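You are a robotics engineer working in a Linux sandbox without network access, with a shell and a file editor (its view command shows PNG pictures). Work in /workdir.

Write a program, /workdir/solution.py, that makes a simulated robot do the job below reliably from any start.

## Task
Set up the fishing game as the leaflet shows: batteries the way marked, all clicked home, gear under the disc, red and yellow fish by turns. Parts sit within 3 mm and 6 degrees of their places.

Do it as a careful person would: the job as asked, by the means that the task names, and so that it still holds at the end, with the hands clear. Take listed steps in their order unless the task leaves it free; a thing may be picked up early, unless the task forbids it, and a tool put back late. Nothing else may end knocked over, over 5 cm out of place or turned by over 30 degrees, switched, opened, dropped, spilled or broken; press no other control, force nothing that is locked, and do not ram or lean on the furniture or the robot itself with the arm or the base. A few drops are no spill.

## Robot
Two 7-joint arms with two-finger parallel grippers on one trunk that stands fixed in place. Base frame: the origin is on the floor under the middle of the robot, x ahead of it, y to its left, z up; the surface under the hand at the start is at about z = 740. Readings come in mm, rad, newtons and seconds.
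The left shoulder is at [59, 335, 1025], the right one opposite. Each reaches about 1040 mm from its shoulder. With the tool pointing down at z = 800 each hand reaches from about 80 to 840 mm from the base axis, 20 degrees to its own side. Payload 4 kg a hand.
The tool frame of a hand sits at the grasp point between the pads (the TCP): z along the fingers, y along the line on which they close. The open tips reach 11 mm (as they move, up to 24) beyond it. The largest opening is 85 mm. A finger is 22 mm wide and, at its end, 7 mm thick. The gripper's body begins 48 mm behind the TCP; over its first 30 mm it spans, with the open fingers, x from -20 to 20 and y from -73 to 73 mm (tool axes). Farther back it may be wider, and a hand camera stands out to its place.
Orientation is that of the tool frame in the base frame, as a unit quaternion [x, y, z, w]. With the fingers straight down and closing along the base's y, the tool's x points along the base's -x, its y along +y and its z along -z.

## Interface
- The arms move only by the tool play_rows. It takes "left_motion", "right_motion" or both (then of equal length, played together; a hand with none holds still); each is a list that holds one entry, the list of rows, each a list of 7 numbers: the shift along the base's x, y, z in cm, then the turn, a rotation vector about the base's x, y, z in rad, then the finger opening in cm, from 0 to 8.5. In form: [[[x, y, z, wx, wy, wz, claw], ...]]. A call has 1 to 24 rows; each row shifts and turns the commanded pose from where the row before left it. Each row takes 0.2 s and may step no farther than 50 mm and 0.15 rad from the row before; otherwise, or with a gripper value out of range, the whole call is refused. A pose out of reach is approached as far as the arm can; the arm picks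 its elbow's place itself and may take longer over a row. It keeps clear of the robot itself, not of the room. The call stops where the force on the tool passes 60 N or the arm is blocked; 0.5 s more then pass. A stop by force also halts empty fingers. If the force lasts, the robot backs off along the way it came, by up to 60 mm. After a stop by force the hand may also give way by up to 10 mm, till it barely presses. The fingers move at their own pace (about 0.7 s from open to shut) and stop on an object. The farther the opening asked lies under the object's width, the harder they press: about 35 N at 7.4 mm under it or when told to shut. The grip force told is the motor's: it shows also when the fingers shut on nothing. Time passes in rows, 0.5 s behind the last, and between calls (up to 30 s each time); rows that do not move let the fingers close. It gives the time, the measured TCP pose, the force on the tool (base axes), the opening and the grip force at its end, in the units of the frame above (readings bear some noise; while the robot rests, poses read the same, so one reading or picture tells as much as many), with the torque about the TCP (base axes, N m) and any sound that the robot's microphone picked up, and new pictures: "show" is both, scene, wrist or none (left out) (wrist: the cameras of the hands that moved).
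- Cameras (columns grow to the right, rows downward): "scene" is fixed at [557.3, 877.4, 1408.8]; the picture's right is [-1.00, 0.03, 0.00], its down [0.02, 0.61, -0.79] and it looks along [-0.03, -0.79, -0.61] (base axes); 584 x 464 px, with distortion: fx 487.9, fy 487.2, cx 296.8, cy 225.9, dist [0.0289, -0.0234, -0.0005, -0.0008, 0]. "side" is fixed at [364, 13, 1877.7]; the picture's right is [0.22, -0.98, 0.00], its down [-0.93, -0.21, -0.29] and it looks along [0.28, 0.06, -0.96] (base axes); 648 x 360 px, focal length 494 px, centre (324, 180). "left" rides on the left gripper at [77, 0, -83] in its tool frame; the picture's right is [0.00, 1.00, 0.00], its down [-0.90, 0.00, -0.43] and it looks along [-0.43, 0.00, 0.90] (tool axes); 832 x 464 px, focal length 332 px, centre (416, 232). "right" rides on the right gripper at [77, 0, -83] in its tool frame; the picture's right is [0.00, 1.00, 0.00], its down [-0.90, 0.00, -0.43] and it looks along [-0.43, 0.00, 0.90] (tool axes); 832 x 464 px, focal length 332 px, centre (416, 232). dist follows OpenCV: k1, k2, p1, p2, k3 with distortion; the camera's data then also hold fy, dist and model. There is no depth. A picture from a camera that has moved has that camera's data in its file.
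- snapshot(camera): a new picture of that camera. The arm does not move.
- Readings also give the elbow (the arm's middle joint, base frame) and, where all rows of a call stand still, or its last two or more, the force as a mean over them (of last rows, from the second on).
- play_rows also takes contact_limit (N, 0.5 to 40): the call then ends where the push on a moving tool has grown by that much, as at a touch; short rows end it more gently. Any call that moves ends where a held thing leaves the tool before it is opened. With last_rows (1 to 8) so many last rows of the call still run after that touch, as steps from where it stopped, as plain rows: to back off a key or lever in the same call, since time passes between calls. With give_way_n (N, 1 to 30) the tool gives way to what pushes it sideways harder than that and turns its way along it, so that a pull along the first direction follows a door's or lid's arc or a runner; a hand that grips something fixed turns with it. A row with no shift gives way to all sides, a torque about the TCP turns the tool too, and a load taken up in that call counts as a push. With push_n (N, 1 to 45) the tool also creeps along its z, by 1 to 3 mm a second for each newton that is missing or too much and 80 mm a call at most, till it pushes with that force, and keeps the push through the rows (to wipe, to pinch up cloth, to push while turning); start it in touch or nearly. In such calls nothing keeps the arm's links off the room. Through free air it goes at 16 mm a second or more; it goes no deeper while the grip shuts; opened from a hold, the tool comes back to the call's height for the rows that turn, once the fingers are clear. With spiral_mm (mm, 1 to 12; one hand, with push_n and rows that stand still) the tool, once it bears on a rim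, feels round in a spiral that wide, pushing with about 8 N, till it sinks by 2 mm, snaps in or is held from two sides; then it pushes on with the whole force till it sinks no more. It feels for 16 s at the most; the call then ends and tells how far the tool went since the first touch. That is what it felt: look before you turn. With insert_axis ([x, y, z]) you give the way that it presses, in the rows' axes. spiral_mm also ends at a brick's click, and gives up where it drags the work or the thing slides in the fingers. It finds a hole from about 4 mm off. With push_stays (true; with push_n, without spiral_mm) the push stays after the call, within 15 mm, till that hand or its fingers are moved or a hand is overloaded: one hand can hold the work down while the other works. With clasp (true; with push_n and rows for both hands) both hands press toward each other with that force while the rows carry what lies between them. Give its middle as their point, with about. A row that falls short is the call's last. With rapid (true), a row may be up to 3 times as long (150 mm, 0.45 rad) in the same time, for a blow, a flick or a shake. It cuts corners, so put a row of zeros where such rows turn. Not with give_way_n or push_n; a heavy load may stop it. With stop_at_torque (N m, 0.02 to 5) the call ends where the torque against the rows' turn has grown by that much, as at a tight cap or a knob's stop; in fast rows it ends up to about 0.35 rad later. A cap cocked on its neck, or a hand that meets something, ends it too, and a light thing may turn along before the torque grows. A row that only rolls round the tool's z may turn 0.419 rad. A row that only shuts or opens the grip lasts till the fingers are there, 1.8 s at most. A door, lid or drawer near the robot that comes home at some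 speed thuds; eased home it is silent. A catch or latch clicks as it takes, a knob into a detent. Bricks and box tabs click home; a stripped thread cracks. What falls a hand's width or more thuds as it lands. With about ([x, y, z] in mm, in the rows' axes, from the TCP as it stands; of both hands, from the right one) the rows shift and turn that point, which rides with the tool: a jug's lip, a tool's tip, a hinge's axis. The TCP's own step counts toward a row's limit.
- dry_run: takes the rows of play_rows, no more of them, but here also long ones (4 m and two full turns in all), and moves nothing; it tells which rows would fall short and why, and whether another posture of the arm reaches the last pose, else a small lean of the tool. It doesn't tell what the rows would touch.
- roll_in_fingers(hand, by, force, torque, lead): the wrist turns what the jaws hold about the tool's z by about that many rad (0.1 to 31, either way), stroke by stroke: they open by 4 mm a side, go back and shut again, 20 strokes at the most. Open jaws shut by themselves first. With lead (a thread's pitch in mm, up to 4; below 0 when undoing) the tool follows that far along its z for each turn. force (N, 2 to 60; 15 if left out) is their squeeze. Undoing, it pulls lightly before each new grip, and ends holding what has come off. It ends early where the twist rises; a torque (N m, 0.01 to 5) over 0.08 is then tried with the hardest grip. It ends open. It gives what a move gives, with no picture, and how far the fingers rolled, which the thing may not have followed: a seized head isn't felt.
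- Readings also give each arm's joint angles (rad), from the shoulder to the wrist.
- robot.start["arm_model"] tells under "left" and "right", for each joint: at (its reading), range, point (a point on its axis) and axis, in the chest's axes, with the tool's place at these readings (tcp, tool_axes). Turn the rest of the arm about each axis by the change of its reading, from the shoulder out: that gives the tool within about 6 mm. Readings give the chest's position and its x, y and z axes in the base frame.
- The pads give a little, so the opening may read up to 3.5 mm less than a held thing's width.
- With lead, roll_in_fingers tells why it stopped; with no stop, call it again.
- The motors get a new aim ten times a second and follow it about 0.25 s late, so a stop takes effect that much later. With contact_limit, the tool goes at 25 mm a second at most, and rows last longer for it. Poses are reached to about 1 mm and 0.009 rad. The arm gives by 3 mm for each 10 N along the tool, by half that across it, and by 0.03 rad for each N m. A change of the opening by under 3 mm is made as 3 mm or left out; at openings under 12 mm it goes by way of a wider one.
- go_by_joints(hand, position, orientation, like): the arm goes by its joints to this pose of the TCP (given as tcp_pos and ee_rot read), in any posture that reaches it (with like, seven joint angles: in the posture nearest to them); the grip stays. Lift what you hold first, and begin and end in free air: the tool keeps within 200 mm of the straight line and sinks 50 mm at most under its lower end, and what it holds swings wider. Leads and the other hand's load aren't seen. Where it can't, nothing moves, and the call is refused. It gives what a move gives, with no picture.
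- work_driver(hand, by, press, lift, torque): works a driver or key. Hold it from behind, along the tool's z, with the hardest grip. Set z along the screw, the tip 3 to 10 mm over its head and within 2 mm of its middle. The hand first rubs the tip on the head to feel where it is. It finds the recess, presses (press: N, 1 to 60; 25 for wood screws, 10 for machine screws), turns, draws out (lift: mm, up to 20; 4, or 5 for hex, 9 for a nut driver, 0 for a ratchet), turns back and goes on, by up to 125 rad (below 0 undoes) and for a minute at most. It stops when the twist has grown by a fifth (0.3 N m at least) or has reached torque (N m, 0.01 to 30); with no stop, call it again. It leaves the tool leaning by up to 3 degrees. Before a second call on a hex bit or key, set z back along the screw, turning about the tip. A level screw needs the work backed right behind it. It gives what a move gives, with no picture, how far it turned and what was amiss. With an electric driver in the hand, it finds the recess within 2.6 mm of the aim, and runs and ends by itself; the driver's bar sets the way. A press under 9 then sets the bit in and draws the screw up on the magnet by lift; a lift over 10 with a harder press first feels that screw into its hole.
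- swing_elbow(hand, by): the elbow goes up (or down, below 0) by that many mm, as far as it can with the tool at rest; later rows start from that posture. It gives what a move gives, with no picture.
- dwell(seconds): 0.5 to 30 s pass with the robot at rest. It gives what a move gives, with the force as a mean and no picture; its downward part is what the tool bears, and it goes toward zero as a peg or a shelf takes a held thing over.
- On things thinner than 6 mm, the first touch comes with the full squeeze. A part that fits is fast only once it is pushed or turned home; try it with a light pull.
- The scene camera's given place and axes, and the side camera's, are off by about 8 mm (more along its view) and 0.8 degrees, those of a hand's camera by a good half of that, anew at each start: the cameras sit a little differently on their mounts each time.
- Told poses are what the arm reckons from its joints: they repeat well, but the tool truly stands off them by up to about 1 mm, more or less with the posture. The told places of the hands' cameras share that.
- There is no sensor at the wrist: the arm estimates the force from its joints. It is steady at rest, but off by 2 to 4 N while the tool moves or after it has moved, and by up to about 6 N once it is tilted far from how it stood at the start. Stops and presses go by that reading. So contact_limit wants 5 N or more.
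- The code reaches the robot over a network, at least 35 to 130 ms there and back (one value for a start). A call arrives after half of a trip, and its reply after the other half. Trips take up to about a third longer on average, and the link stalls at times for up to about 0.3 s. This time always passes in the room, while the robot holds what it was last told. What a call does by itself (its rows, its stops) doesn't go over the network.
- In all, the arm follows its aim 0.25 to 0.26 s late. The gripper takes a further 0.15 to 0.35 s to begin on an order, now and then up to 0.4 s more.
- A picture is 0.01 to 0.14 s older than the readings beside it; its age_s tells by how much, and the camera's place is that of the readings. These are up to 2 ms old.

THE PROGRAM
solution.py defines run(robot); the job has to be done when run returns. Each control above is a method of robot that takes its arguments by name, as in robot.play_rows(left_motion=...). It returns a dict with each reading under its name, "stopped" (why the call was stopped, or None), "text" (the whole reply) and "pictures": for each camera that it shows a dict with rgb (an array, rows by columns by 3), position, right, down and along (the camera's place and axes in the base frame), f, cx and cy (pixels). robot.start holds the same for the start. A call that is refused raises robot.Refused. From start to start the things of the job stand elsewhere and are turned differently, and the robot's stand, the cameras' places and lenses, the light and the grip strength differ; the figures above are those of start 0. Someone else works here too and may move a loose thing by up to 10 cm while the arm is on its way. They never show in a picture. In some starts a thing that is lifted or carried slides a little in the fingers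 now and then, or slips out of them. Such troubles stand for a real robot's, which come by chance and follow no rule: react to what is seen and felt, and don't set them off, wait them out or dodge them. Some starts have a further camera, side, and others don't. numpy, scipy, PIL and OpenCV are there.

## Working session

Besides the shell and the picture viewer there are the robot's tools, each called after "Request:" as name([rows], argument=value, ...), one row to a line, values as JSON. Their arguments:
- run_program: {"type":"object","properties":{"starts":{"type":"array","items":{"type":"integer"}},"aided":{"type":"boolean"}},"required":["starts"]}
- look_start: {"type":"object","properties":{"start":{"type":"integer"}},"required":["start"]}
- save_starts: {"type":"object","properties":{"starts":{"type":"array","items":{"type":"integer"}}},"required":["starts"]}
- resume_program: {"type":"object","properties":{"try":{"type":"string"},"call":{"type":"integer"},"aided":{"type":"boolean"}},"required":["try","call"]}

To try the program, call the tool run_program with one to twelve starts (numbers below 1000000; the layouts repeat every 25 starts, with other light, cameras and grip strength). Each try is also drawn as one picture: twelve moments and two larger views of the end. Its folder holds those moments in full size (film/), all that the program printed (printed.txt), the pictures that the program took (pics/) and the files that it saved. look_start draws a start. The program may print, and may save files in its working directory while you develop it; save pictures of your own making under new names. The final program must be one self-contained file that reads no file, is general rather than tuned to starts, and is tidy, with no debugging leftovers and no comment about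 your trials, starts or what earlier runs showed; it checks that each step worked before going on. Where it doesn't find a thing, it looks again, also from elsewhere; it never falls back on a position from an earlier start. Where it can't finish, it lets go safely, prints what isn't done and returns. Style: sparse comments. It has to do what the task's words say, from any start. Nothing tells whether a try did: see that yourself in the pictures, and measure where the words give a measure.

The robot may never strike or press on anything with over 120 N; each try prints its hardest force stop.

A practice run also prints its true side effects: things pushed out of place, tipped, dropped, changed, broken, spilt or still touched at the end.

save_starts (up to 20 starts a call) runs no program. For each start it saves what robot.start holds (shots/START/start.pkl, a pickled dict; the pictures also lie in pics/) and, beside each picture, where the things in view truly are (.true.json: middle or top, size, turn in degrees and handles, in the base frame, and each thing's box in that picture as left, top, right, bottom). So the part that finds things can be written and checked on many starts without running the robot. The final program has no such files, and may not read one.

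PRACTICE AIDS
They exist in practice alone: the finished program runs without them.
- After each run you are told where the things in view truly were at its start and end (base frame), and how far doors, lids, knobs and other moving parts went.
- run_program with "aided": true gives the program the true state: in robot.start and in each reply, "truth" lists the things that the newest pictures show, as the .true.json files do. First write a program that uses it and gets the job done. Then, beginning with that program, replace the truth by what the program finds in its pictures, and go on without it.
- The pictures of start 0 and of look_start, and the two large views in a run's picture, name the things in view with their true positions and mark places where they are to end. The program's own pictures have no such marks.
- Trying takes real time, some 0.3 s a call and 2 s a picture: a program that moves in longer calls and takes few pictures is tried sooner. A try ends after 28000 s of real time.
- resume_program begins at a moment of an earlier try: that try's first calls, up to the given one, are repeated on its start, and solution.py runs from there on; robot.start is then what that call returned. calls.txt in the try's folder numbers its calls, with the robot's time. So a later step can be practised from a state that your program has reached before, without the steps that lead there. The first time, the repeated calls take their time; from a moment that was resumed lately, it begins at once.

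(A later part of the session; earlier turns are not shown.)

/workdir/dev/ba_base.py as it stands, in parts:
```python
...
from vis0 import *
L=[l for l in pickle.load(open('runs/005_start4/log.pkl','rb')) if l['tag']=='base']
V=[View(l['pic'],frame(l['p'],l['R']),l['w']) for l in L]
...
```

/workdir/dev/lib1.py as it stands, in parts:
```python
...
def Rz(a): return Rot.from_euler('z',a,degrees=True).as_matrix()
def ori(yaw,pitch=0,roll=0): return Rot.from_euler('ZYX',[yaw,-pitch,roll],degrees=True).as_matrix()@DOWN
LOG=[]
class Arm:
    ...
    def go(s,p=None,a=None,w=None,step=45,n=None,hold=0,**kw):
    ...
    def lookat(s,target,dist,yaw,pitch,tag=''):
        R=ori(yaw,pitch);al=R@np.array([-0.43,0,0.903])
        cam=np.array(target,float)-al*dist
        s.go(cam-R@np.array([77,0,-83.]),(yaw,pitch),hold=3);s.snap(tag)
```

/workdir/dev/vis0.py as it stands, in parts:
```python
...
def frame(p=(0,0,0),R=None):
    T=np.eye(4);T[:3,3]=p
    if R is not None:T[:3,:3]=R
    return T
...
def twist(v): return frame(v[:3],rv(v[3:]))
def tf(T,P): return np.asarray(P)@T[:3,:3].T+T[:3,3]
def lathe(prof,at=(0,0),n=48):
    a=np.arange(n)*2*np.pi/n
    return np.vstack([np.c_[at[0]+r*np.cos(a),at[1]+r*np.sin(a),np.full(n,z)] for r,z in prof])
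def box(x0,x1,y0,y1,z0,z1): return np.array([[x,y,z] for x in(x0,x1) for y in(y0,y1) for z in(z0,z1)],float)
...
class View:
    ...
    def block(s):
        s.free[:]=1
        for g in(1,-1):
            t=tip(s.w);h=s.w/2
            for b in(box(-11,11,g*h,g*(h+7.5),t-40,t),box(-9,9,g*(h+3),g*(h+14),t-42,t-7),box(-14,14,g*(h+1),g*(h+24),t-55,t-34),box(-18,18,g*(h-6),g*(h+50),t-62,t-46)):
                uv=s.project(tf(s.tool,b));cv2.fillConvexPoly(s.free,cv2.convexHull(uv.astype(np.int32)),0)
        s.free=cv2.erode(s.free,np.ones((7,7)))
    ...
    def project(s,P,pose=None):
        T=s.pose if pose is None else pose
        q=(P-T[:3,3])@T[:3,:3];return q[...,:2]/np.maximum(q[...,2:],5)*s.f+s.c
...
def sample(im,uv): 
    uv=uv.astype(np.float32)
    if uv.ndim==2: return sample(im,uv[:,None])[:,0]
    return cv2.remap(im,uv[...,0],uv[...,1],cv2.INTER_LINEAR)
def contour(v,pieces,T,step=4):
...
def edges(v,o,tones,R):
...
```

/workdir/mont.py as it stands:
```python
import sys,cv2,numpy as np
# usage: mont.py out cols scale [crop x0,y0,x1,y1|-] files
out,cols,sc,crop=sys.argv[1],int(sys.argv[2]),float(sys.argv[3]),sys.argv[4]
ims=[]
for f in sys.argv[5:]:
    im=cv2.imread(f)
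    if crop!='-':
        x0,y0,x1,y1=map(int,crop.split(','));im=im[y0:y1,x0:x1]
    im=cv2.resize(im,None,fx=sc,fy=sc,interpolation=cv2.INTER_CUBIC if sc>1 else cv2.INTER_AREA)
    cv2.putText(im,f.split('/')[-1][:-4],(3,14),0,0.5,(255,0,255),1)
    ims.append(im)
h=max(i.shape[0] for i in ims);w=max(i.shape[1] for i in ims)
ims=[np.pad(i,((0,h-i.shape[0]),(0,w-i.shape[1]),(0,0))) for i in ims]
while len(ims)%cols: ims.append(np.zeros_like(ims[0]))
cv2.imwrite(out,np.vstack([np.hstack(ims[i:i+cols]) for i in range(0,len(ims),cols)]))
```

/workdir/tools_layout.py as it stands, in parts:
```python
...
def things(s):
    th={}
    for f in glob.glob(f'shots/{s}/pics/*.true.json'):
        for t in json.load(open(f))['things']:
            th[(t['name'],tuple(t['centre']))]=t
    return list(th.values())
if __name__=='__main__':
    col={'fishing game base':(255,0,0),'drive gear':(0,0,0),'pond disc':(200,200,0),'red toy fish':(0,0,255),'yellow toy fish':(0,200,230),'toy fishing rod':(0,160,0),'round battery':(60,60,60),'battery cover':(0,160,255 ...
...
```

View /workdir/tmp/a.png

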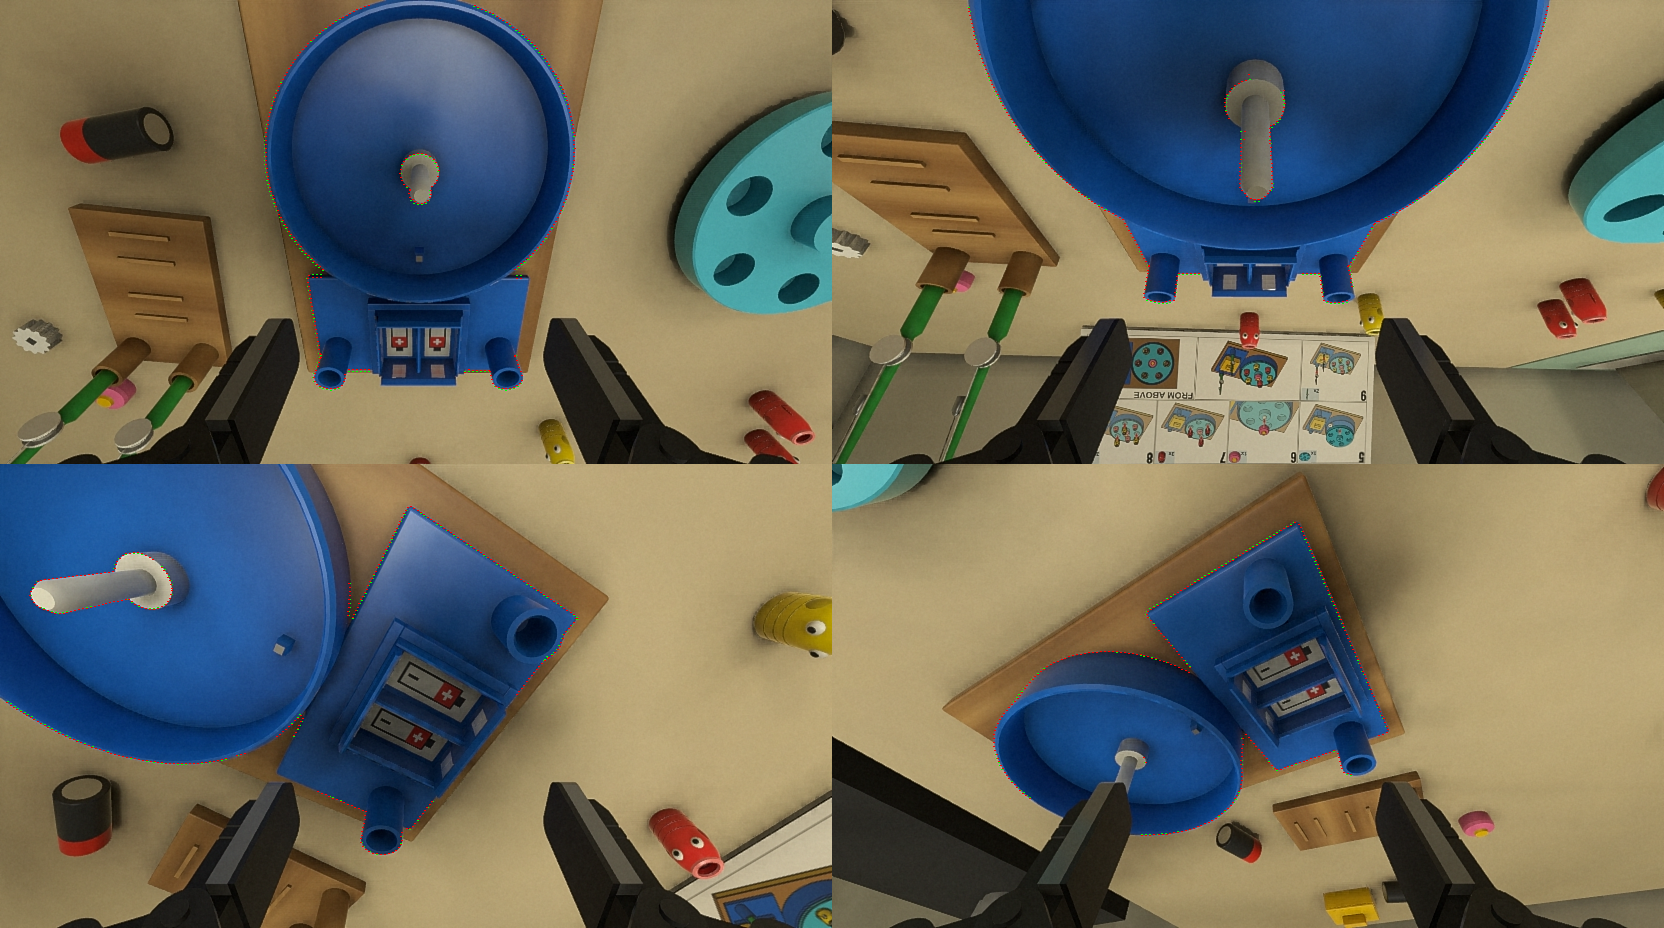

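```bash
cd /workdir; cat > dev/ba2.py <<'E'
import sys,pickle;sys.path.insert(0,'dev')
from vis0 import *
L=[l for l in pickle.load(open('runs/005_start4/log.pkl','rb')) if l['tag']=='base']
V=[View(l['pic'],frame(l['p'],l['R']),l['w']) for l in L]
for v in V: v.mount=twist([-1,-7,5,0,-.3,.2]);v.block()
D=dict(pr=81.9,pz=46.5,bz=14.5,dx0=80.5,dx1=171.7,dy=79.6,dz=19.5,cr=10.7,cz=33.5,cb=18,sr=5,sz=70,st=73,kx=146,ky=64,kr=10.8,kz=50)
names=list(D);N=len(D)
def model(d):
    d=dict(zip(names,d));g=lambda k:d[k]
    return [(box(g('dx0'),g('dx1'),-g('dy'),g('dy'),g('bz'),g('dz')),'blue'),(lathe([(g('pr'),g('bz')),(g('pr'),g('pz'))],(0,0),144),'blue'),
      *[(lathe([(g('kr'),20),(g('kr'),g('kz'))],(g('kx'),s*g('ky'))),'blue') for s in(1,-1)],(box(99,167,-34,34,20,46),None),
      (lathe([(g('cr'),g('cb')),(g('cr'),g('cz'))]),'white'),(lathe([(g('sr'),30),(g('sr'),g('sz')),(3,g('st'))]),'white')]
x=np.r_[-1,-7,5,0,-.3,.2,460.4,-85,740,0,0,6.4,list(D.values()),np.zeros(6*len(V))];x0=x.copy()
Tb=lambda x:twist(x[6:12])
mt=lambda x,i:twist(x[:6])@twist(x[12+N+6*i:18+N+6*i])
for R in(8,4,3,3):
    obs=[]
    for i,v in enumerate(V):
        v.mount=mt(x,i);o,t=contour(v,model(x[12:]),Tb(x));e=edges(v,o,t,R);k=np.isfinite(e);obs.append((o[k],o[k,:2]+e[k,None]*o[k,2:4]))
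    def res(x,split=False):
        P=tf(Tb(x),np.vstack([p for p,_ in model(x[12:])]));r=[]
        for i,(v,(o,e)) in enumerate(zip(V,obs)):
            Q=P[o[:,4].astype(int)]*(1-o[:,6:7])+P[o[:,5].astype(int)]*o[:,6:7]
            r.append(((v.project(Q,v.told@mt(x,i))-e)*o[:,2:4]).sum(1))
        if split: return r
        r=np.concatenate(r);c=R/8;r=np.sign(r)*c*np.sqrt(np.log1p((r/c)**2))
        return np.r_[r,(x[8]-740)*100,(x[12:12+N]-x0[12:12+N])*.05,x[12+N:]*np.tile([3,3,3,10,10,10],len(V))]
    x=least_squares(res,x,max_nfev=5).x
    r=res(x,1);print(R,sum(map(len,r)),np.median(np.abs(np.concatenate(r))))
print(x[:12],{k:round(float(a),2) for k,a in zip(names,x[12:])});print(x[12+N:].reshape(-1,6).T)
pickle.dump([np.linalg.inv(Tb(x))@v.told@mt(x,i) for i,v in enumerate(V)],open('tmp/poses.pkl','wb'))
E
python3 dev/ba2.py
cat > dev/section.py <<'E'
import sys,pickle;sys.path.insert(0,'dev')
from vis0 import *
def grads(V):
    for v in V:
        g=np.log(cv2.GaussianBlur(v.rgb,(0,0),.6)+.08)
        v.gx=cv2.Sobel(g,-1,1,0);v.gy=cv2.Sobel(g,-1,0,1)
def section(V,fn,a0,a1,z0,z1,ts,sc=10,pw=.5):
    A,Z=np.meshgrid(np.arange(a0,a1,2/sc),np.arange(z1,z0,-2/sc));acc=0
    for v in V:
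        s=0
        for t in ts:
            uv=v.project(fn(A,Z,t));d=v.project(fn(A,Z,t+.01))-uv;d/=np.linalg.norm(d,axis=2,keepdims=True)+1e-9
            s=s+np.linalg.norm(sample(v.gx,uv)*d[...,1:]-sample(v.gy,uv)*d[...,:1],axis=2)*sample(v.free,uv)
        acc=acc+np.minimum(s/len(ts),1.2)**pw
    acc=(acc-acc.min())/(acc.max()-acc.min())
    im=cv2.applyColorMap(cv2.resize((acc**2*255).astype(np.uint8),None,fx=2,fy=2),cv2.COLORMAP_INFERNO)
    for a in range(int(np.ceil(a0/5))*5,int(a1),5): 
        cv2.line(im,(int((a-a0)*sc),0),(int((a-a0)*sc),6),(255,255,255));cv2.putText(im,str(a),(int((a-a0)*sc)-8,18),0,.35,(255,255,255))
    for z in range(int(np.ceil(z0/5))*5,int(z1),5): 
        cv2.line(im,(0,int((z1-z)*sc)),(6,int((z1-z)*sc)),(255,255,255));cv2.putText(im,str(z),(8,int((z1-z)*sc)+4),0,.35,(255,255,255))
    pk=np.argwhere((acc==cv2.dilate(acc,np.ones((9,7))))&(acc>.5))
    print(sorted((round(float(A[i,j]),1),round(float(Z[i,j]),1),round(float(acc[i,j]),2)) for i,j in pk))
    return im
def stack(rows):
    rows=[np.hstack([np.pad(i,((0,max(j.shape[0] for j in r)-i.shape[0]),(0,4),(0,0))) for i in r]) for r in rows]
    return np.vstack([np.pad(r,((0,4),(0,max(j.shape[1] for j in rows)-r.shape[1]),(0,0))) for r in rows])
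S=lambda *a:np.stack(np.broadcast_arrays(*a),-1)
if __name__=='__main__':
    L=[l for l in pickle.load(open('runs/005_start4/log.pkl','rb')) if l['tag']=='base']
    V=[View(l['pic'],frame(l['p'],l['R']),l['w']) for l in L]
    for v,T in zip(V,pickle.load(open('tmp/poses.pkl','rb'))):
        v.mount=twist([-1,-7,5,0,-.3,.2]);v.block();v.told=T;v.mount=np.eye(4)
    grads(V);an=np.arange(0,6.28,.4)
    cv2.imwrite('tmp/a.png',stack([[section(V,lambda a,z,t:S(a,t,z),90,176,12,50,[-22,-20,-7,-5,5,7,20,22]),section(V,lambda a,z,t:S(t,a,z),-44,44,12,50,[115,120,125,130,135,140,145,150])],
     [section(V,lambda a,z,t:S(a,t,z),52,72,12,52,[-1.5,0,1.5]),section(V,lambda a,z,t:S(t,a,z),-10,10,12,52,[60,61,62]),section(V,lambda a,z,t:S(a*np.cos(t),a*np.sin(t),z),70,90,10,52,an),
      section(V,lambda a,z,t:S(146+a*np.cos(t),64+a*np.sin(t),z),1,16,14,56,an),section(V,lambda a,z,t:S(a*np.cos(t),a*np.sin(t),z),1,16,14,78,an)]]))
E
python3 dev/section.py
```

```text
8 5993 0.23638505095384751
4 5908 0.21358450081490704
3 5857 0.20449895472970164
3 5856 0.20256561489633124
[ -0.97  -7.26   5.47   0.04  -0.27   0.22 460.68 -84.78 740.     0.05  -0.02   6.44] {'pr': 81.77, 'pz': 46.42, 'bz': 14.16, 'dx0': 80.3, 'dx1': 171.5, 'dy': 79.59, 'dz': 19.23, 'cr': 11.02, 'cz': 32.28, 'cb': 20.09, 'sr': 5.06, 'sz': 70.29, 'st': 73.42, 'kx': 145.93, 'ky': 64.05, 'kr': 10.84, 'kz': 49.96}
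[[-0.13 -0.11  0.08  0.07  0.14 -0.31  0.03 -0.22 -0.33 -0.19 -0.03  0.08 -0.23  0.16  0.07  0.13  0.09  0.72]
 [ 0.41  0.15  0.01  0.12  0.01  0.13  0.08  0.04 -0.14 -0.12 -0.38 -0.31 -0.01  0.02 -0.06 -0.05 -0.1   0.21]
 [-0.08 -0.35 -0.24 -0.09  0.27  0.38 -0.15  0.27  0.01  0.26 -0.12 -0.41 -0.03  0.28 -0.27 -0.09  0.14  0.22]
 [-0.12 -0.04 -0.05 -0.08 -0.05  0.14 -0.    0.    0.03 -0.03  0.03  0.09 -0.04 -0.03  0.08 -0.03 -0.03  0.12]
 [-0.03 -0.02  0.02  0.05 -0.    0.17 -0.01 -0.01  0.02 -0.05 -0.01 -0.01 -0.01 -0.03 -0.05  0.03  0.01 -0.07]
 [-0.04 -0.03  0.   -0.05  0.05 -0.06 -0.01  0.03 -0.04 -0.05 -0.05  0.04  0.   -0.01  0.05  0.12 -0.05  0.08]]
[(90.2, 35.8, 0.54), (90.4, 42.0, 0.52), (91.6, 32.6, 0.51), (91.8, 39.4, 0.57), (92.8, 34.2, 0.55), (93.4, 32.6, 0.56), (94.2, 34.4, 0.53), (94.4, 26.8, 0.61), (94.8, 25.4, 0.64), (96.0, 15.0, 0.58), (96.0, 46.8, 0.5), (96.6, 27.2, 0.86), (97.0, 13.6, 0.62), (97.0, 36.6, 0.62), (97.0, 38.2, 0.63), (97.2, 20.2, 0.79), (97.6, 24.2, 0.71), (97.6, 49.4, 0.6), (98.6, 16.4, 0.65), (98.6, 36.0, 0.65), (98.8, 49.8, 0.59), (99.4, 36.8, 0.66), (99.6, 32.8, 0.67), (101.0, 19.0, 0.75), (101.2, 13.0, 0.85), (101.4, 29.4, 0.8), (101.6, 36.8, 0.61), (101.6, 41.0, 0.87), (102.0, 27.8, 0.8), (102.4, 40.0, 0.9), (102.6, 18.4, 0.76), (103.0, 34.2, 0.66), (103.2, 12.8, 0.86), (103.6, 44.6, 1.0), (104.6, 36.8, 0.79), (104.8, 13.0, 0.77), (104.8, 43.2, 1.0), (104.8, 43.4, 1.0), (104.8, 43.6, 1.0), (104.8, 43.8, 1.0), (105.0, 44.0, 1.0), (105.2, 23.6, 0.87), (105.6, 19.2, 0.82), (106.2, 39.6, 0.93), (106.6, 20.8, 0.81), (107.2, 17.2, 0.85), (107.6, 28.2, 0.72), (107.8, 19.8, 0.82), (107.8, 33.6, 0.74), (108.2, 30.4, 0.74), (108.2, 49.8, 0.69), (108.4, 31.8, 0.75), (108.6, 29.4, 0.74), (109.0, 20.2, 0.81), (109.8, 12.2, 0.78), (110.2, 48.4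, 0.59), (110.4, 25.2, 0.63), (110.6, 31.0, 0.75), (110.6, 36.2, 0.7), (110.8, 24.0, 0.63), (111.8, 15.2, 0.64), (111.8, 17.0, 0.6), (111.8, 50.0, 0.61), (112.0, 43.4, 0.55), (112.2, 38.4, 0.72), (112.6, 28.2, 0.89), (112.6, 33.8, 0.8), (113.2, 47.2, 0.59), (113.4, 19.8, 0.8), (113.6, 17.0, 0.73), (113.6, 38.0, 0.67), (114.0, 12.8, 0.6), (114.0, 34.4, 0.77), (114.4, 26.8, 0.81), (114.8, 19.6, 0.72), (114.8, 46.6, 0.51), (115.0, 13.2, 0.63), (115.4, 36.8, 0.54), (115.6, 48.8, 0.52), (116.0, 23.8, 0.61), (116.0, 32.0, 0.58), (117.2, 50.0, 0.51), (117.4, 31.2, 0.58), (119.0, 35.8, 0.52), (119.2, 47.2, 0.5), (120.4, 39.4, 0.58), (120.8, 36.8, 0.56), (123.4, 40.0, 0.5), (124.6, 50.0, 0.5), (128.8, 48.0, 0.52), (130.4, 45.2, 0.56), (131.2, 39.0, 0.5), (132.4, 12.8, 0.5), (132.6, 29.6, 0.54), (132.6, 33.2, 0.56), (133.2, 28.2, 0.54), (134.6, 32.2, 0.5), (134.6, 39.4, 0.51), (134.8, 20.0, 0.7), (135.6, 48.2, 0.55), (136.4, 12.8, 0.56), (136.8, 31.0, 0.66), (137.6, 13.4, 0.53), (137.8, 15.0, 0.53), (137.8, 16.4, 0.53), (137.8, 35.8, 0.54), (138.0, 34.0, 0.56), (138.6, 29.0, 0.54), (138.6, 30.4, 0.54), (138.8, 38.0, 0.57), (139.2, 12.4, 0.61), (139.6, 14.6, 0.57), (139.8, 27.2, 0.52), (140.0, 33.6, 0.58), (140.2, 42.2, 0.6), (140.4, 28.6, 0.53), (140.4, 46.6, 0.53), (140.6, 12.2, 0.62), (141.2, 39.6, 0.6), (141.4, 32.4, 0.61), (141.8, 27.0, 0.52), (142.4, 37.8, 0.54), (142.6, 31.2, 0.63), (143.2, 12.6, 0.65), (143.8, 36.2, 0.52), (144.2, 14.8, 0.57), (144.2, 27.6, 0.5), (144.4, 39.0, 0.57), (144.8, 41.4, 0.5), (145.4, 35.4, 0.61), (145.6, 19.6, 0.92), (145.6, 21.0, 0.92), (145.8, 12.6, 0.59), (146.6, 31.6, 0.69), (147.0, 50.0, 0.56), (147.2, 17.0, 0.59), (147.8, 12.2, 0.68), (147.8, 14.4, 0.62), (148.2, 38.0, 0.54), (148.4, 15.8, 0.62), (149.6, 43.2, 0.55), (150.4, 48.8, 0.62), (150.6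, 29.8, 0.62), (151.2, 31.4, 0.63), (151.4, 12.8, 0.58), (151.4, 32.8, 0.65), (152.2, 29.0, 0.65), (152.4, 41.8, 0.57), (152.6, 45.2, 0.57), (153.4, 26.2, 0.62), (154.4, 12.8, 0.69), (155.0, 48.2, 0.61), (155.2, 20.2, 0.95), (155.2, 28.8, 0.78), (155.2, 44.4, 0.52), (155.4, 18.6, 0.96), (155.4, 34.0, 0.64), (156.8, 31.0, 0.68), (157.0, 26.8, 0.8), (157.4, 13.2, 0.67), (157.6, 39.4, 0.95), (158.2, 17.0, 0.78), (159.0, 43.8, 1.0), (159.4, 29.8, 0.65), (159.6, 18.2, 0.86), (159.8, 22.0, 0.79), (160.0, 42.4, 0.94), (160.2, 29.6, 0.7), (160.2, 44.4, 0.96), (160.4, 31.2, 0.69), (160.8, 14.8, 0.85), (160.8, 24.0, 0.8), (161.0, 13.2, 0.87), (161.2, 19.2, 0.75), (161.8, 25.8, 0.74), (161.8, 35.6, 0.77), (162.0, 27.0, 0.73), (162.6, 12.6, 0.73), (163.0, 41.0, 0.84), (163.8, 17.8, 0.67), (164.2, 19.4, 0.64), (164.4, 33.2, 0.61), (165.4, 37.6, 0.76), (165.6, 13.4, 0.8), (165.6, 14.8, 0.81), (166.0, 23.2, 0.69), (166.0, 32.4, 0.68), (166.2, 25.8, 0.71), (166.4, 35.4, 0.76), (166.4, 36.8, 0.8), (166.6, 12.2, 0.82), (166.8, 16.4, 0.77), (166.8, 18.6, 0.77), (167.0, 13.8, 0.79), (167.2, 28.2, 0.82), (167.4, 21.6, 0.71), (167.8, 32.4, 0.67), (169.0, 34.4, 0.63), (169.6, 25.0, 0.76), (169.8, 16.2, 0.72), (170.6, 33.2, 0.69), (170.8, 12.6, 0.81), (171.4, 29.8, 0.66), (172.2, 13.8, 0.81), (172.2, 19.4, 0.89), (172.4, 26.8, 0.61), (174.4, 27.0, 0.57), (174.4, 32.8, 0.52), (175.2, 26.0, 0.57)]
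[(-40.2, 21.6, 0.52), (-39.6, 18.0, 0.5), (-39.0, 21.0, 0.51), (-38.8, 22.2, 0.51), (-38.0, 24.6, 0.63), (-36.8, 20.4, 0.55), (-36.8, 27.0, 0.72), (-35.0, 23.0, 0.53), (-34.8, 12.2, 0.74), (-34.8, 13.6, 0.74), (-34.6, 37.6, 0.56), (-33.8, 16.0, 0.73), (-33.2, 42.2, 0.51), (-33.0, 12.6, 0.75), (-32.4, 14.8, 0.73), (-32.4, 22.6, 0.55), (-32.2, 28.2, 0.93), (-32.0, 31.2, 0.76), (-31.6, 12.2, 0.73), (-30.8, 35.0, 0.97), (-30.4, 21.8, 0.64), (-30.2, 31.0, 0.92), (-29.8, 13.2, 0.79), (-29.8, 25.0, 0.56), (-29.6, 12.2, 0.79), (-29.6, 14.4, 0.78), (-29.4, 36.6, 0.92), (-29.0, 19.4, 0.79), (-28.8, 16.6, 0.86), (-28.8, 32.0, 0.91), (-28.8, 43.2, 0.64), (-28.4, 33.0, 0.91), (-28.2, 41.6, 0.65), (-28.0, 42.6, 0.65), (-27.6, 23.6, 0.76), (-27.6, 45.0, 0.59), (-27.4, 25.2, 0.76), (-27.4, 38.2, 0.81), (-27.4, 40.0, 0.8), (-27.2, 12.2, 0.87), (-27.0, 28.0, 0.74), (-26.8, 30.4, 0.65), (-26.2, 49.8, 0.57), (-25.8, 18.6, 0.95), (-25.8, 36.2, 0.97), (-25.4, 21.4, 0.98), (-25.2, 25.2, 0.75), (-25.0, 16.0, 0.91), (-25.0, 41.0, 0.61), (-24.8, 47.8, 0.57), (-24.6, 21.6, 0.98), (-24.6, 42.8, 0.63), (-24.4, 45.2, 0.6), (-23.6, 25.0, 0.84), (-23.6, 27.8, 0.8), (-23.6, 44.4, 0.61), (-23.2, 47.0, 0.66), (-22.8, 34.4, 0.62), (-22.6, 16.2, 0.9), (-22.6, 36.6, 0.58), (-22.4, 41.4, 0.7), (-22.2, 39.4, 0.63), (-21.6, 13.4, 0.82), (-21.6, 19.4, 0.96), (-21.4, 25.6, 0.86), (-20.8, 48.4, 0.77), (-20.6, 28.6, 0.82), (-20.4, 22.4, 0.95), (-19.4, 13.6, 0.7), (-19.4, 25.0, 0.86), (-19.4, 30.2, 0.88), (-19.2, 29.2, 0.88), (-18.8, 12.2, 0.71), (-18.6, 37.0, 0.63), (-18.6, 46.8, 0.83), (-18.4, 16.2, 0.73), (-18.4, 31.4, 0.85), (-18.2, 20.4, 0.64), (-18.2, 43.4, 0.75), (-17.6, 25.4, 0.77), (-17.4, 48.4, 0.82), (-17.2, 13.8, 0.69), (-17.2, 28.4, 0.78), (-17.0, 12.2, 0.72), (-16.4, 16.4, 0.77), (-16.2, 36.0, 0.58), (-16.0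, 38.6, 0.54), (-15.8, 21.0, 0.69), (-15.6, 24.6, 0.79), (-15.2, 28.2, 0.77), (-14.8, 12.4, 0.76), (-14.8, 32.4, 0.77), (-14.4, 22.8, 0.72), (-14.2, 16.6, 0.75), (-14.0, 20.8, 0.71), (-14.0, 42.0, 0.69), (-13.8, 24.2, 0.76), (-13.6, 40.2, 0.74), (-13.2, 28.2, 0.84), (-13.2, 32.4, 0.78), (-13.0, 12.8, 0.7), (-12.4, 15.8, 0.68), (-12.4, 36.4, 0.67), (-11.8, 20.2, 0.62), (-11.8, 42.8, 0.79), (-11.6, 25.2, 0.78), (-11.6, 28.0, 0.76), (-11.0, 36.0, 0.61), (-10.8, 12.2, 0.8), (-10.4, 16.6, 0.8), (-10.2, 20.8, 0.91), (-10.0, 25.2, 0.87), (-9.6, 19.2, 0.9), (-9.6, 31.6, 0.85), (-9.4, 22.2, 0.9), (-9.2, 38.8, 0.81), (-8.8, 12.2, 0.7), (-8.8, 36.8, 0.85), (-8.6, 27.0, 0.78), (-8.6, 30.6, 0.87), (-8.6, 41.8, 0.81), (-8.2, 48.4, 0.84), (-7.8, 25.2, 0.91), (-7.6, 47.0, 0.79), (-7.4, 32.8, 0.76), (-7.4, 38.4, 0.71), (-7.2, 43.2, 0.72), (-7.0, 44.8, 0.75), (-5.8, 15.0, 0.71), (-5.4, 23.4, 0.9), (-5.2, 12.2, 0.72), (-4.8, 27.2, 0.91), (-4.4, 21.4, 0.85), (-4.4, 34.8, 0.76), (-4.2, 43.2, 0.77), (-4.0, 32.4, 0.74), (-3.8, 39.2, 0.89), (-3.8, 45.0, 0.75), (-3.8, 48.0, 0.74), (-2.8, 23.8, 0.61), (-1.8, 41.8, 0.82), (-1.6, 26.2, 0.64), (-1.4, 13.4, 0.82), (-1.4, 34.4, 1.0), (-1.4, 34.6, 1.0), (-1.4, 34.8, 1.0), (-1.4, 35.0, 1.0), (-1.4, 35.2, 1.0), (-1.4, 35.4, 1.0), (-1.4, 35.6, 1.0), (-1.2, 19.4, 0.69), (-1.2, 34.0, 1.0), (-1.2, 34.2, 1.0), (-1.2, 34.4, 1.0), (-1.2, 34.6, 1.0), (-1.2, 35.0, 1.0), (-1.2, 35.2, 1.0), (-1.2, 35.4, 1.0), (-1.2, 35.6, 1.0), (-1.2, 35.8, 1.0), (-1.2, 46.0, 0.71), (-1.2, 49.6, 0.84), (-1.0, 33.6, 1.0), (-1.0, 33.8, 1.0), (-1.0, 34.0, 1.0), (-1.0, 34.2, 1.0), (-1.0, 34.4, 1.0), (-1.0, 34.8, 1.0), (-1.0, 35.0, 1.0), (-1.0, 35.2, 1.0), (-1.0, 35.4, 1.0), (-1.0, 35.6, 1.0), (-1.0, 35.8, 1.0), (-1.0, 36.0, 1.0), (-0.8, 33.4, 1.0), (-0.8, 33.6, 1.0), (-0.8, 33.8, 1.0),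 (-0.8, 34.0, 1.0), (-0.8, 34.2, 1.0), (-0.8, 34.4, 1.0), (-0.8, 34.8, 1.0), (-0.8, 35.0, 1.0), (-0.8, 35.2, 1.0), (-0.8, 35.4, 1.0), (-0.8, 35.6, 1.0), (-0.8, 35.8, 1.0), (-0.8, 36.0, 1.0), (-0.8, 36.2, 1.0), (-0.6, 17.2, 0.73), (-0.6, 33.2, 1.0), (-0.6, 33.4, 1.0), (-0.6, 33.6, 1.0), (-0.6, 33.8, 1.0), (-0.6, 34.0, 1.0), (-0.6, 34.2, 1.0), (-0.6, 34.6, 1.0), (-0.6, 34.8, 1.0), (-0.6, 35.0, 1.0), (-0.6, 35.2, 1.0), (-0.6, 35.4, 1.0), (-0.6, 35.6, 1.0), (-0.6, 35.8, 1.0), (-0.4, 34.8, 1.0), (-0.4, 35.0, 1.0), (-0.4, 35.2, 1.0), (-0.4, 35.4, 1.0), (-0.4, 36.8, 1.0), (0.2, 12.2, 0.76), (0.8, 48.6, 0.81), (1.0, 36.2, 0.96), (1.4, 14.0, 0.89), (1.6, 41.4, 0.77), (1.8, 33.4, 0.96), (2.0, 12.2, 0.86), (2.0, 43.2, 0.77), (2.2, 22.8, 0.53), (4.2, 31.4, 0.72), (4.2, 42.2, 0.71), (4.4, 38.8, 0.78), (4.4, 47.8, 0.88), (4.8, 28.0, 0.79), (4.8, 34.0, 0.63), (5.2, 12.2, 0.79), (5.2, 22.0, 0.85), (7.0, 47.6, 0.83), (7.2, 44.2, 0.87), (7.4, 33.0, 0.73), (7.6, 25.8, 0.88), (8.0, 28.2, 0.84), (8.0, 34.8, 0.69), (8.2, 16.6, 0.88), (8.2, 50.0, 0.87), (8.4, 47.0, 0.89), (8.6, 41.8, 0.75), (9.0, 12.4, 0.82), (9.0, 18.2, 0.9), (9.0, 29.8, 0.92), (9.2, 22.2, 0.86), (9.2, 32.6, 0.87), (9.4, 20.4, 0.86), (9.4, 38.2, 0.71), (9.8, 13.6, 0.8), (9.8, 25.2, 0.85), (9.8, 31.0, 0.88), (10.4, 17.2, 0.77), (10.6, 12.2, 0.87), (10.8, 36.0, 0.61), (11.6, 25.4, 0.8), (11.6, 28.2, 0.81), (11.8, 20.2, 0.55), (12.0, 43.8, 0.69), (12.2, 14.8, 0.69), (12.6, 12.2, 0.68), (12.8, 40.2, 0.75), (13.2, 33.2, 0.81), (13.4, 28.2, 0.82), (13.4, 46.8, 0.52), (13.6, 24.4, 0.8), (13.8, 14.0, 0.64), (14.0, 40.6, 0.81), (14.0, 42.0, 0.79), (14.2, 16.6, 0.7), (14.2, 20.6, 0.71), (14.6, 12.2, 0.76), (14.6, 32.4, 0.79), (14.8, 35.8, 0.66), (14.8, 37.2, 0.67), (15.2, 28.0, 0.85), (15.4, 24.4, 0.78), (15.8, 20.6, 0.76), (16.0, 14.2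, 0.62), (16.2, 16.8, 0.68), (16.2, 35.8, 0.63), (16.2, 39.6, 0.66), (16.6, 12.2, 0.74), (17.0, 27.8, 0.77), (17.6, 25.2, 0.79), (17.6, 39.4, 0.85), (17.8, 49.6, 0.84), (18.0, 13.8, 0.63), (18.2, 16.2, 0.67), (18.2, 20.2, 0.65), (18.2, 42.0, 0.8), (18.6, 32.4, 0.87), (18.6, 37.6, 0.8), (18.8, 12.2, 0.62), (18.8, 46.4, 0.77), (19.0, 48.0, 0.76), (19.2, 25.0, 0.88), (19.2, 30.4, 0.89), (19.4, 34.4, 0.77), (19.6, 20.4, 0.95), (19.6, 36.4, 0.79), (20.2, 27.2, 0.79), (20.8, 12.2, 0.74), (20.8, 22.4, 0.96), (20.8, 47.6, 0.86), (21.2, 25.2, 0.91), (21.4, 19.0, 0.95), (22.2, 42.0, 0.71), (22.6, 12.6, 0.76), (22.6, 15.6, 0.85), (22.8, 39.6, 0.8), (23.0, 35.4, 0.74), (23.6, 25.0, 0.79), (24.0, 27.4, 0.9), (24.0, 46.4, 0.68), (24.6, 44.0, 0.73), (25.0, 15.6, 0.9), (25.0, 21.4, 0.96), (25.0, 24.8, 0.81), (25.2, 41.8, 0.77), (25.2, 50.0, 0.58), (25.6, 37.2, 0.94), (25.6, 47.8, 0.62), (26.0, 18.6, 0.89), (26.2, 35.8, 0.93), (26.2, 43.6, 0.67), (26.6, 12.6, 0.75), (26.8, 27.2, 0.73), (26.8, 29.8, 0.69), (27.2, 37.4, 0.97), (27.4, 23.0, 0.76), (27.4, 46.8, 0.6), (28.2, 44.0, 0.69), (28.4, 32.8, 0.96), (28.8, 15.6, 0.82), (29.0, 18.6, 0.82), (29.0, 34.6, 1.0), (29.0, 34.8, 1.0), (29.0, 35.0, 1.0), (29.0, 35.2, 1.0), (29.0, 35.4, 1.0), (29.2, 34.4, 1.0), (29.2, 34.6, 1.0), (29.2, 34.8, 1.0), (29.2, 35.0, 1.0), (29.2, 35.2, 1.0), (29.2, 35.4, 1.0), (29.2, 35.6, 1.0), (29.4, 34.2, 1.0), (29.4, 34.4, 1.0), (29.4, 34.6, 1.0), (29.4, 34.8, 1.0), (29.4, 35.0, 1.0), (29.4, 35.2, 1.0), (29.4, 35.4, 1.0), (29.4, 35.6, 1.0), (29.4, 35.8, 1.0), (29.4, 36.0, 1.0), (29.6, 13.0, 0.72), (29.6, 33.8, 1.0), (29.6, 34.0, 1.0), (29.6, 34.6, 1.0), (29.6, 34.8, 1.0), (29.6, 35.0, 1.0), (29.6, 35.2, 1.0), (29.6, 35.4, 1.0), (29.6, 35.6, 1.0), (29.6, 35.8, 1.0), (29.8, 33.6, 1.0), (29.8, 33.8, 1.0), (29.8, 34.0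, 1.0), (29.8, 34.2, 1.0), (29.8, 34.4, 1.0), (29.8, 34.6, 1.0), (29.8, 35.2, 1.0), (29.8, 35.4, 1.0), (30.0, 33.4, 1.0), (30.0, 33.6, 1.0), (30.0, 33.8, 1.0), (30.0, 34.0, 1.0), (30.0, 34.2, 1.0), (30.0, 34.4, 1.0), (30.0, 34.6, 1.0), (30.0, 34.8, 1.0), (30.2, 20.8, 0.67), (30.2, 24.8, 0.7), (30.2, 33.0, 1.0), (30.2, 33.2, 1.0), (30.2, 33.4, 1.0), (30.2, 33.6, 1.0), (31.4, 27.8, 0.77), (31.6, 15.2, 0.7), (32.0, 21.0, 0.52), (32.0, 30.8, 0.78), (33.2, 44.0, 0.51), (33.4, 12.6, 0.89), (37.0, 27.6, 0.75), (37.2, 20.8, 0.54), (38.0, 23.4, 0.58), (38.6, 20.4, 0.53)]
[(54.2, 22.2, 0.75), (54.6, 20.0, 0.76), (55.6, 31.4, 0.98), (56.0, 17.2, 0.58), (56.8, 12.6, 0.51), (57.4, 28.2, 0.7), (58.4, 13.6, 0.51), (58.4, 23.6, 0.72), (59.8, 25.0, 0.69), (59.8, 30.8, 1.0), (59.8, 31.0, 1.0), (60.0, 30.6, 1.0), (60.0, 30.8, 1.0), (60.0, 31.0, 1.0), (60.0, 31.2, 1.0), (60.2, 30.4, 1.0), (60.2, 30.6, 1.0), (60.2, 30.8, 1.0), (60.2, 31.0, 1.0), (60.2, 31.2, 1.0), (60.2, 31.4, 1.0), (60.4, 30.4, 1.0), (60.4, 30.6, 1.0), (60.4, 30.8, 1.0), (60.4, 31.0, 1.0), (60.4, 31.2, 1.0), (60.4, 31.4, 1.0), (60.4, 31.6, 1.0), (61.0, 19.0, 0.73), (61.4, 23.2, 0.68), (61.4, 26.6, 0.81), (71.6, 36.6, 0.51)]
[(-3.4, 22.8, 0.68), (-2.4, 19.2, 0.69), (-2.2, 30.8, 1.0), (-1.8, 16.4, 0.52), (-0.2, 34.8, 0.63), (-0.0, 28.0, 0.56), (2.0, 25.0, 0.65), (2.0, 31.6, 1.0), (2.6, 19.2, 0.61), (3.2, 27.8, 0.77), (3.4, 22.4, 0.59), (5.8, 26.4, 0.5)]
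[(77.2, 20.0, 0.93), (78.6, 47.8, 0.99), (80.0, 48.0, 0.97), (80.6, 17.4, 0.76), (82.0, 45.8, 1.0), (82.4, 15.6, 0.81), (86.4, 13.2, 0.52)]
[(1.0, 39.4, 0.65), (1.0, 42.0, 0.59), (3.4, 37.4, 0.59), (4.2, 40.6, 0.6), (7.6, 48.0, 1.0), (7.6, 48.2, 1.0), (7.6, 48.4, 1.0), (7.6, 48.6, 1.0), (7.6, 48.8, 1.0), (7.6, 49.0, 1.0), (7.6, 49.2, 1.0), (7.6, 49.4, 1.0), (7.6, 49.6, 1.0), (7.6, 49.8, 1.0), (7.6, 50.0, 1.0), (7.6, 50.2, 1.0), (7.6, 50.4, 1.0), (7.8, 16.0, 0.66), (7.8, 48.2, 1.0), (7.8, 48.4, 1.0), (7.8, 48.6, 1.0), (7.8, 48.8, 1.0), (7.8, 49.0, 1.0), (7.8, 49.2, 1.0), (7.8, 49.4, 1.0), (7.8, 49.6, 1.0), (7.8, 49.8, 1.0), (7.8, 50.0, 1.0), (7.8, 50.2, 1.0), (7.8, 50.4, 1.0), (7.8, 50.6, 1.0), (7.8, 50.8, 1.0), (8.0, 48.6, 1.0), (8.0, 48.8, 1.0), (8.0, 49.0, 1.0), (8.0, 49.2, 1.0), (8.0, 49.4, 1.0), (8.0, 49.6, 1.0), (8.0, 49.8, 1.0), (8.0, 50.0, 1.0), (8.0, 50.2, 1.0), (8.0, 50.4, 1.0), (8.0, 50.6, 1.0), (8.0, 50.8, 1.0), (8.0, 51.0, 1.0), (8.2, 48.6, 1.0), (8.2, 48.8, 1.0), (8.2, 49.0, 1.0), (8.2, 49.2, 1.0), (8.2, 49.4, 1.0), (8.2, 49.6, 1.0), (8.2, 49.8, 1.0), (8.2, 50.0, 1.0), (8.2, 50.2, 1.0), (8.2, 50.4, 1.0), (8.2, 50.6, 1.0), (8.2, 50.8, 1.0), (8.2, 51.0, 1.0), (8.4, 48.8, 1.0), (8.4, 49.0, 1.0), (8.4, 49.2, 1.0), (8.4, 49.4, 1.0), (8.4, 49.6, 1.0), (8.4, 49.8, 1.0), (8.4, 50.0, 1.0), (8.4, 50.2, 1.0), (8.4, 50.4, 1.0), (8.4, 50.6, 1.0), (8.4, 50.8, 1.0), (8.4, 51.0, 1.0), (8.6, 49.0, 1.0), (8.6, 49.2, 1.0), (8.6, 49.4, 1.0), (8.6, 49.6, 1.0), (8.6, 49.8, 1.0), (8.6, 50.0, 1.0), (8.6, 50.2, 1.0), (8.6, 50.4, 1.0), (8.6, 50.6, 1.0), (8.6, 50.8, 1.0), (8.6, 51.0, 1.0), (10.4, 45.6, 0.89), (10.8, 19.4, 0.95), (11.0, 35.8, 0.82), (11.0, 36.8, 0.82), (11.0, 41.0, 0.86), (11.0, 49.8, 0.99), (11.2, 27.2, 0.81), (11.2, 32.2, 0.82), (11.6, 54.6, 0.69), (14.4, 24.6, 0.66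)]
[(1.0, 15.8, 0.53), (1.2, 24.8, 0.7), (1.6, 17.6, 0.55), (2.0, 27.6, 0.74), (3.2, 73.8, 0.71), (3.4, 73.6, 0.71), (3.6, 73.4, 0.71), (3.8, 14.2, 0.61), (3.8, 26.6, 0.64), (4.0, 21.8, 0.66), (5.0, 32.0, 0.86), (5.4, 43.8, 0.68), (5.4, 49.4, 0.72), (5.4, 50.4, 0.72), (5.4, 53.0, 0.7), (5.4, 60.2, 0.65), (5.4, 65.2, 0.65), (5.6, 51.4, 0.72), (5.6, 54.2, 0.7), (5.6, 69.4, 0.69), (5.8, 20.2, 0.64), (6.2, 25.0, 0.66), (8.4, 23.4, 0.6), (11.0, 32.0, 1.0), (11.2, 20.8, 0.92)]
```

View /workdir/tmp/a.png

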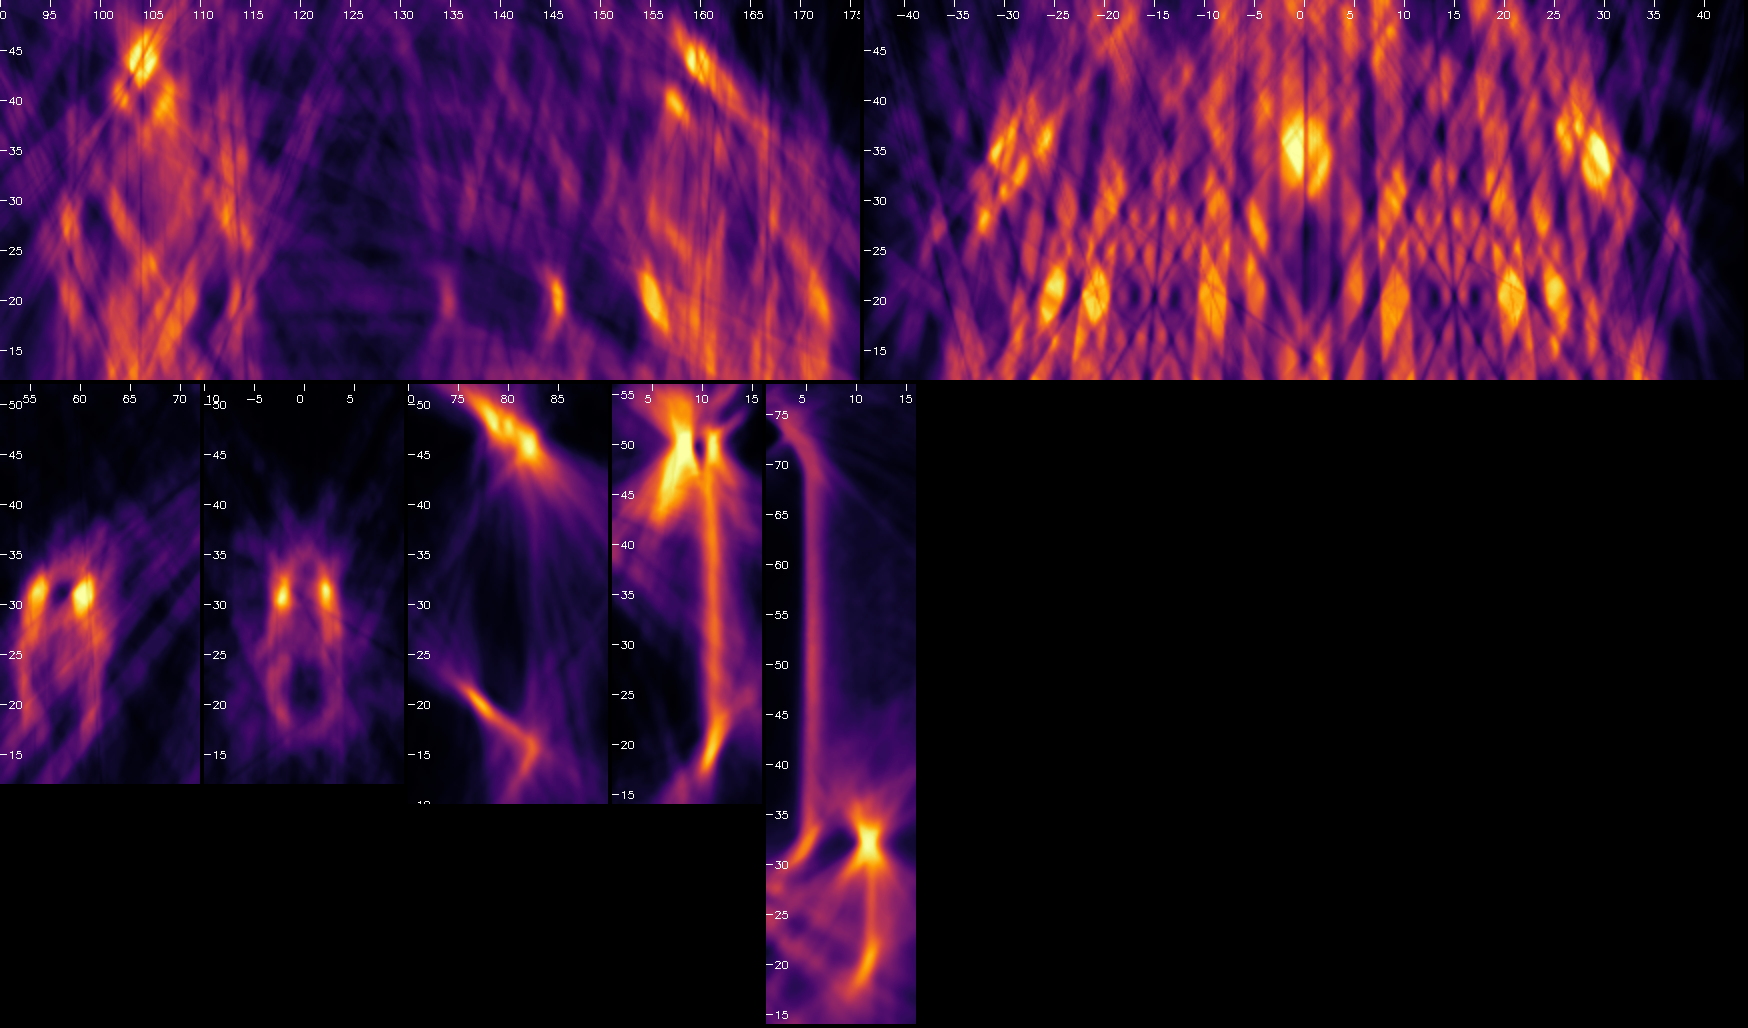

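```bash
cd /workdir; sed -i '/^    pk=np.argwhere/d;/^    print(sorted/d' dev/section.py
cat dev/lib1.py > solution.py; cat >> solution.py <<'E'
def run(robot):
    import builtins
    L=Arm(robot,'left');R=Arm(robot,'right')
    Arm.say=lambda s,tag: print(s.n,tag,[l for l in s.last['text'].split('\n') if 'reach' in l],s.last['stopped']) if 'reach' in s.last['text'] or s.last['stopped'] else None
    L.go([400,450,1020],[90])
    B=np.array([503,-81,0.]);u=Rz(7)
    P=lambda x,y,z:B+u@np.array([x,y,z])
    for yaw in (-20,-110,-200,-290):
        R.lookat(P(10,0,760),230,yaw,0,'base')
    R.go([500,-200,980],[-290])
    R.go([500,-480,980],[-290])
    for yaw,pt in ((-290,30),(-230,10),(-170,10),(-110,30),(-50,30)):
        R.lookat([536,-518,760],165,yaw,pt,'cover')
    for yaw,pt in ((-50,30),(-110,0),(-200,0),(-290,0)):
        R.lookat([614,-482,753],165,yaw,pt,'cell')
    R.go([600,-420,980],[-290])
    R.lookat([645,-386,745],190,-290,25,'gear')
    R.go([660,-400,980],[-290])
    for yaw,pt in ((-290,35),(-250,20),(-110,30),(-60,45),(-10,45)):
        R.lookat([640,-274,850],260,yaw,pt,'rod')
    R.lookat([640,-274,840],190,-10,50,'rod')
    R.go([500,-200,980],[-10])
    R.go([700,-100,980],[-10])
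    R.lookat([875,-125,790],150,0,20,'leaf')
    R.lookat([875,0,790],150,0,25,'leaf')
    R.lookat([930,-140,850],150,0,35,'leaf')
    R.go([700,-100,980],[-10])
    R.go([400,-450,1020],[-90])
    for yaw in (20,110,200,290):
        L.lookat(P(-10,20,760),230,yaw,0,'base')
    for yaw,pt in ((290,30),(200,0),(110,30),(20,0)):
        L.lookat([463,170,765],180,yaw,pt,'disc')
    for yaw,pt in ((20,0),(110,40),(200,20),(250,45),(300,45)):
        L.lookat([458,310,760],180,yaw,pt,'fish')
    pickle.dump(LOG,open('log.pkl','wb'))
E
```

```text
(no output)
```

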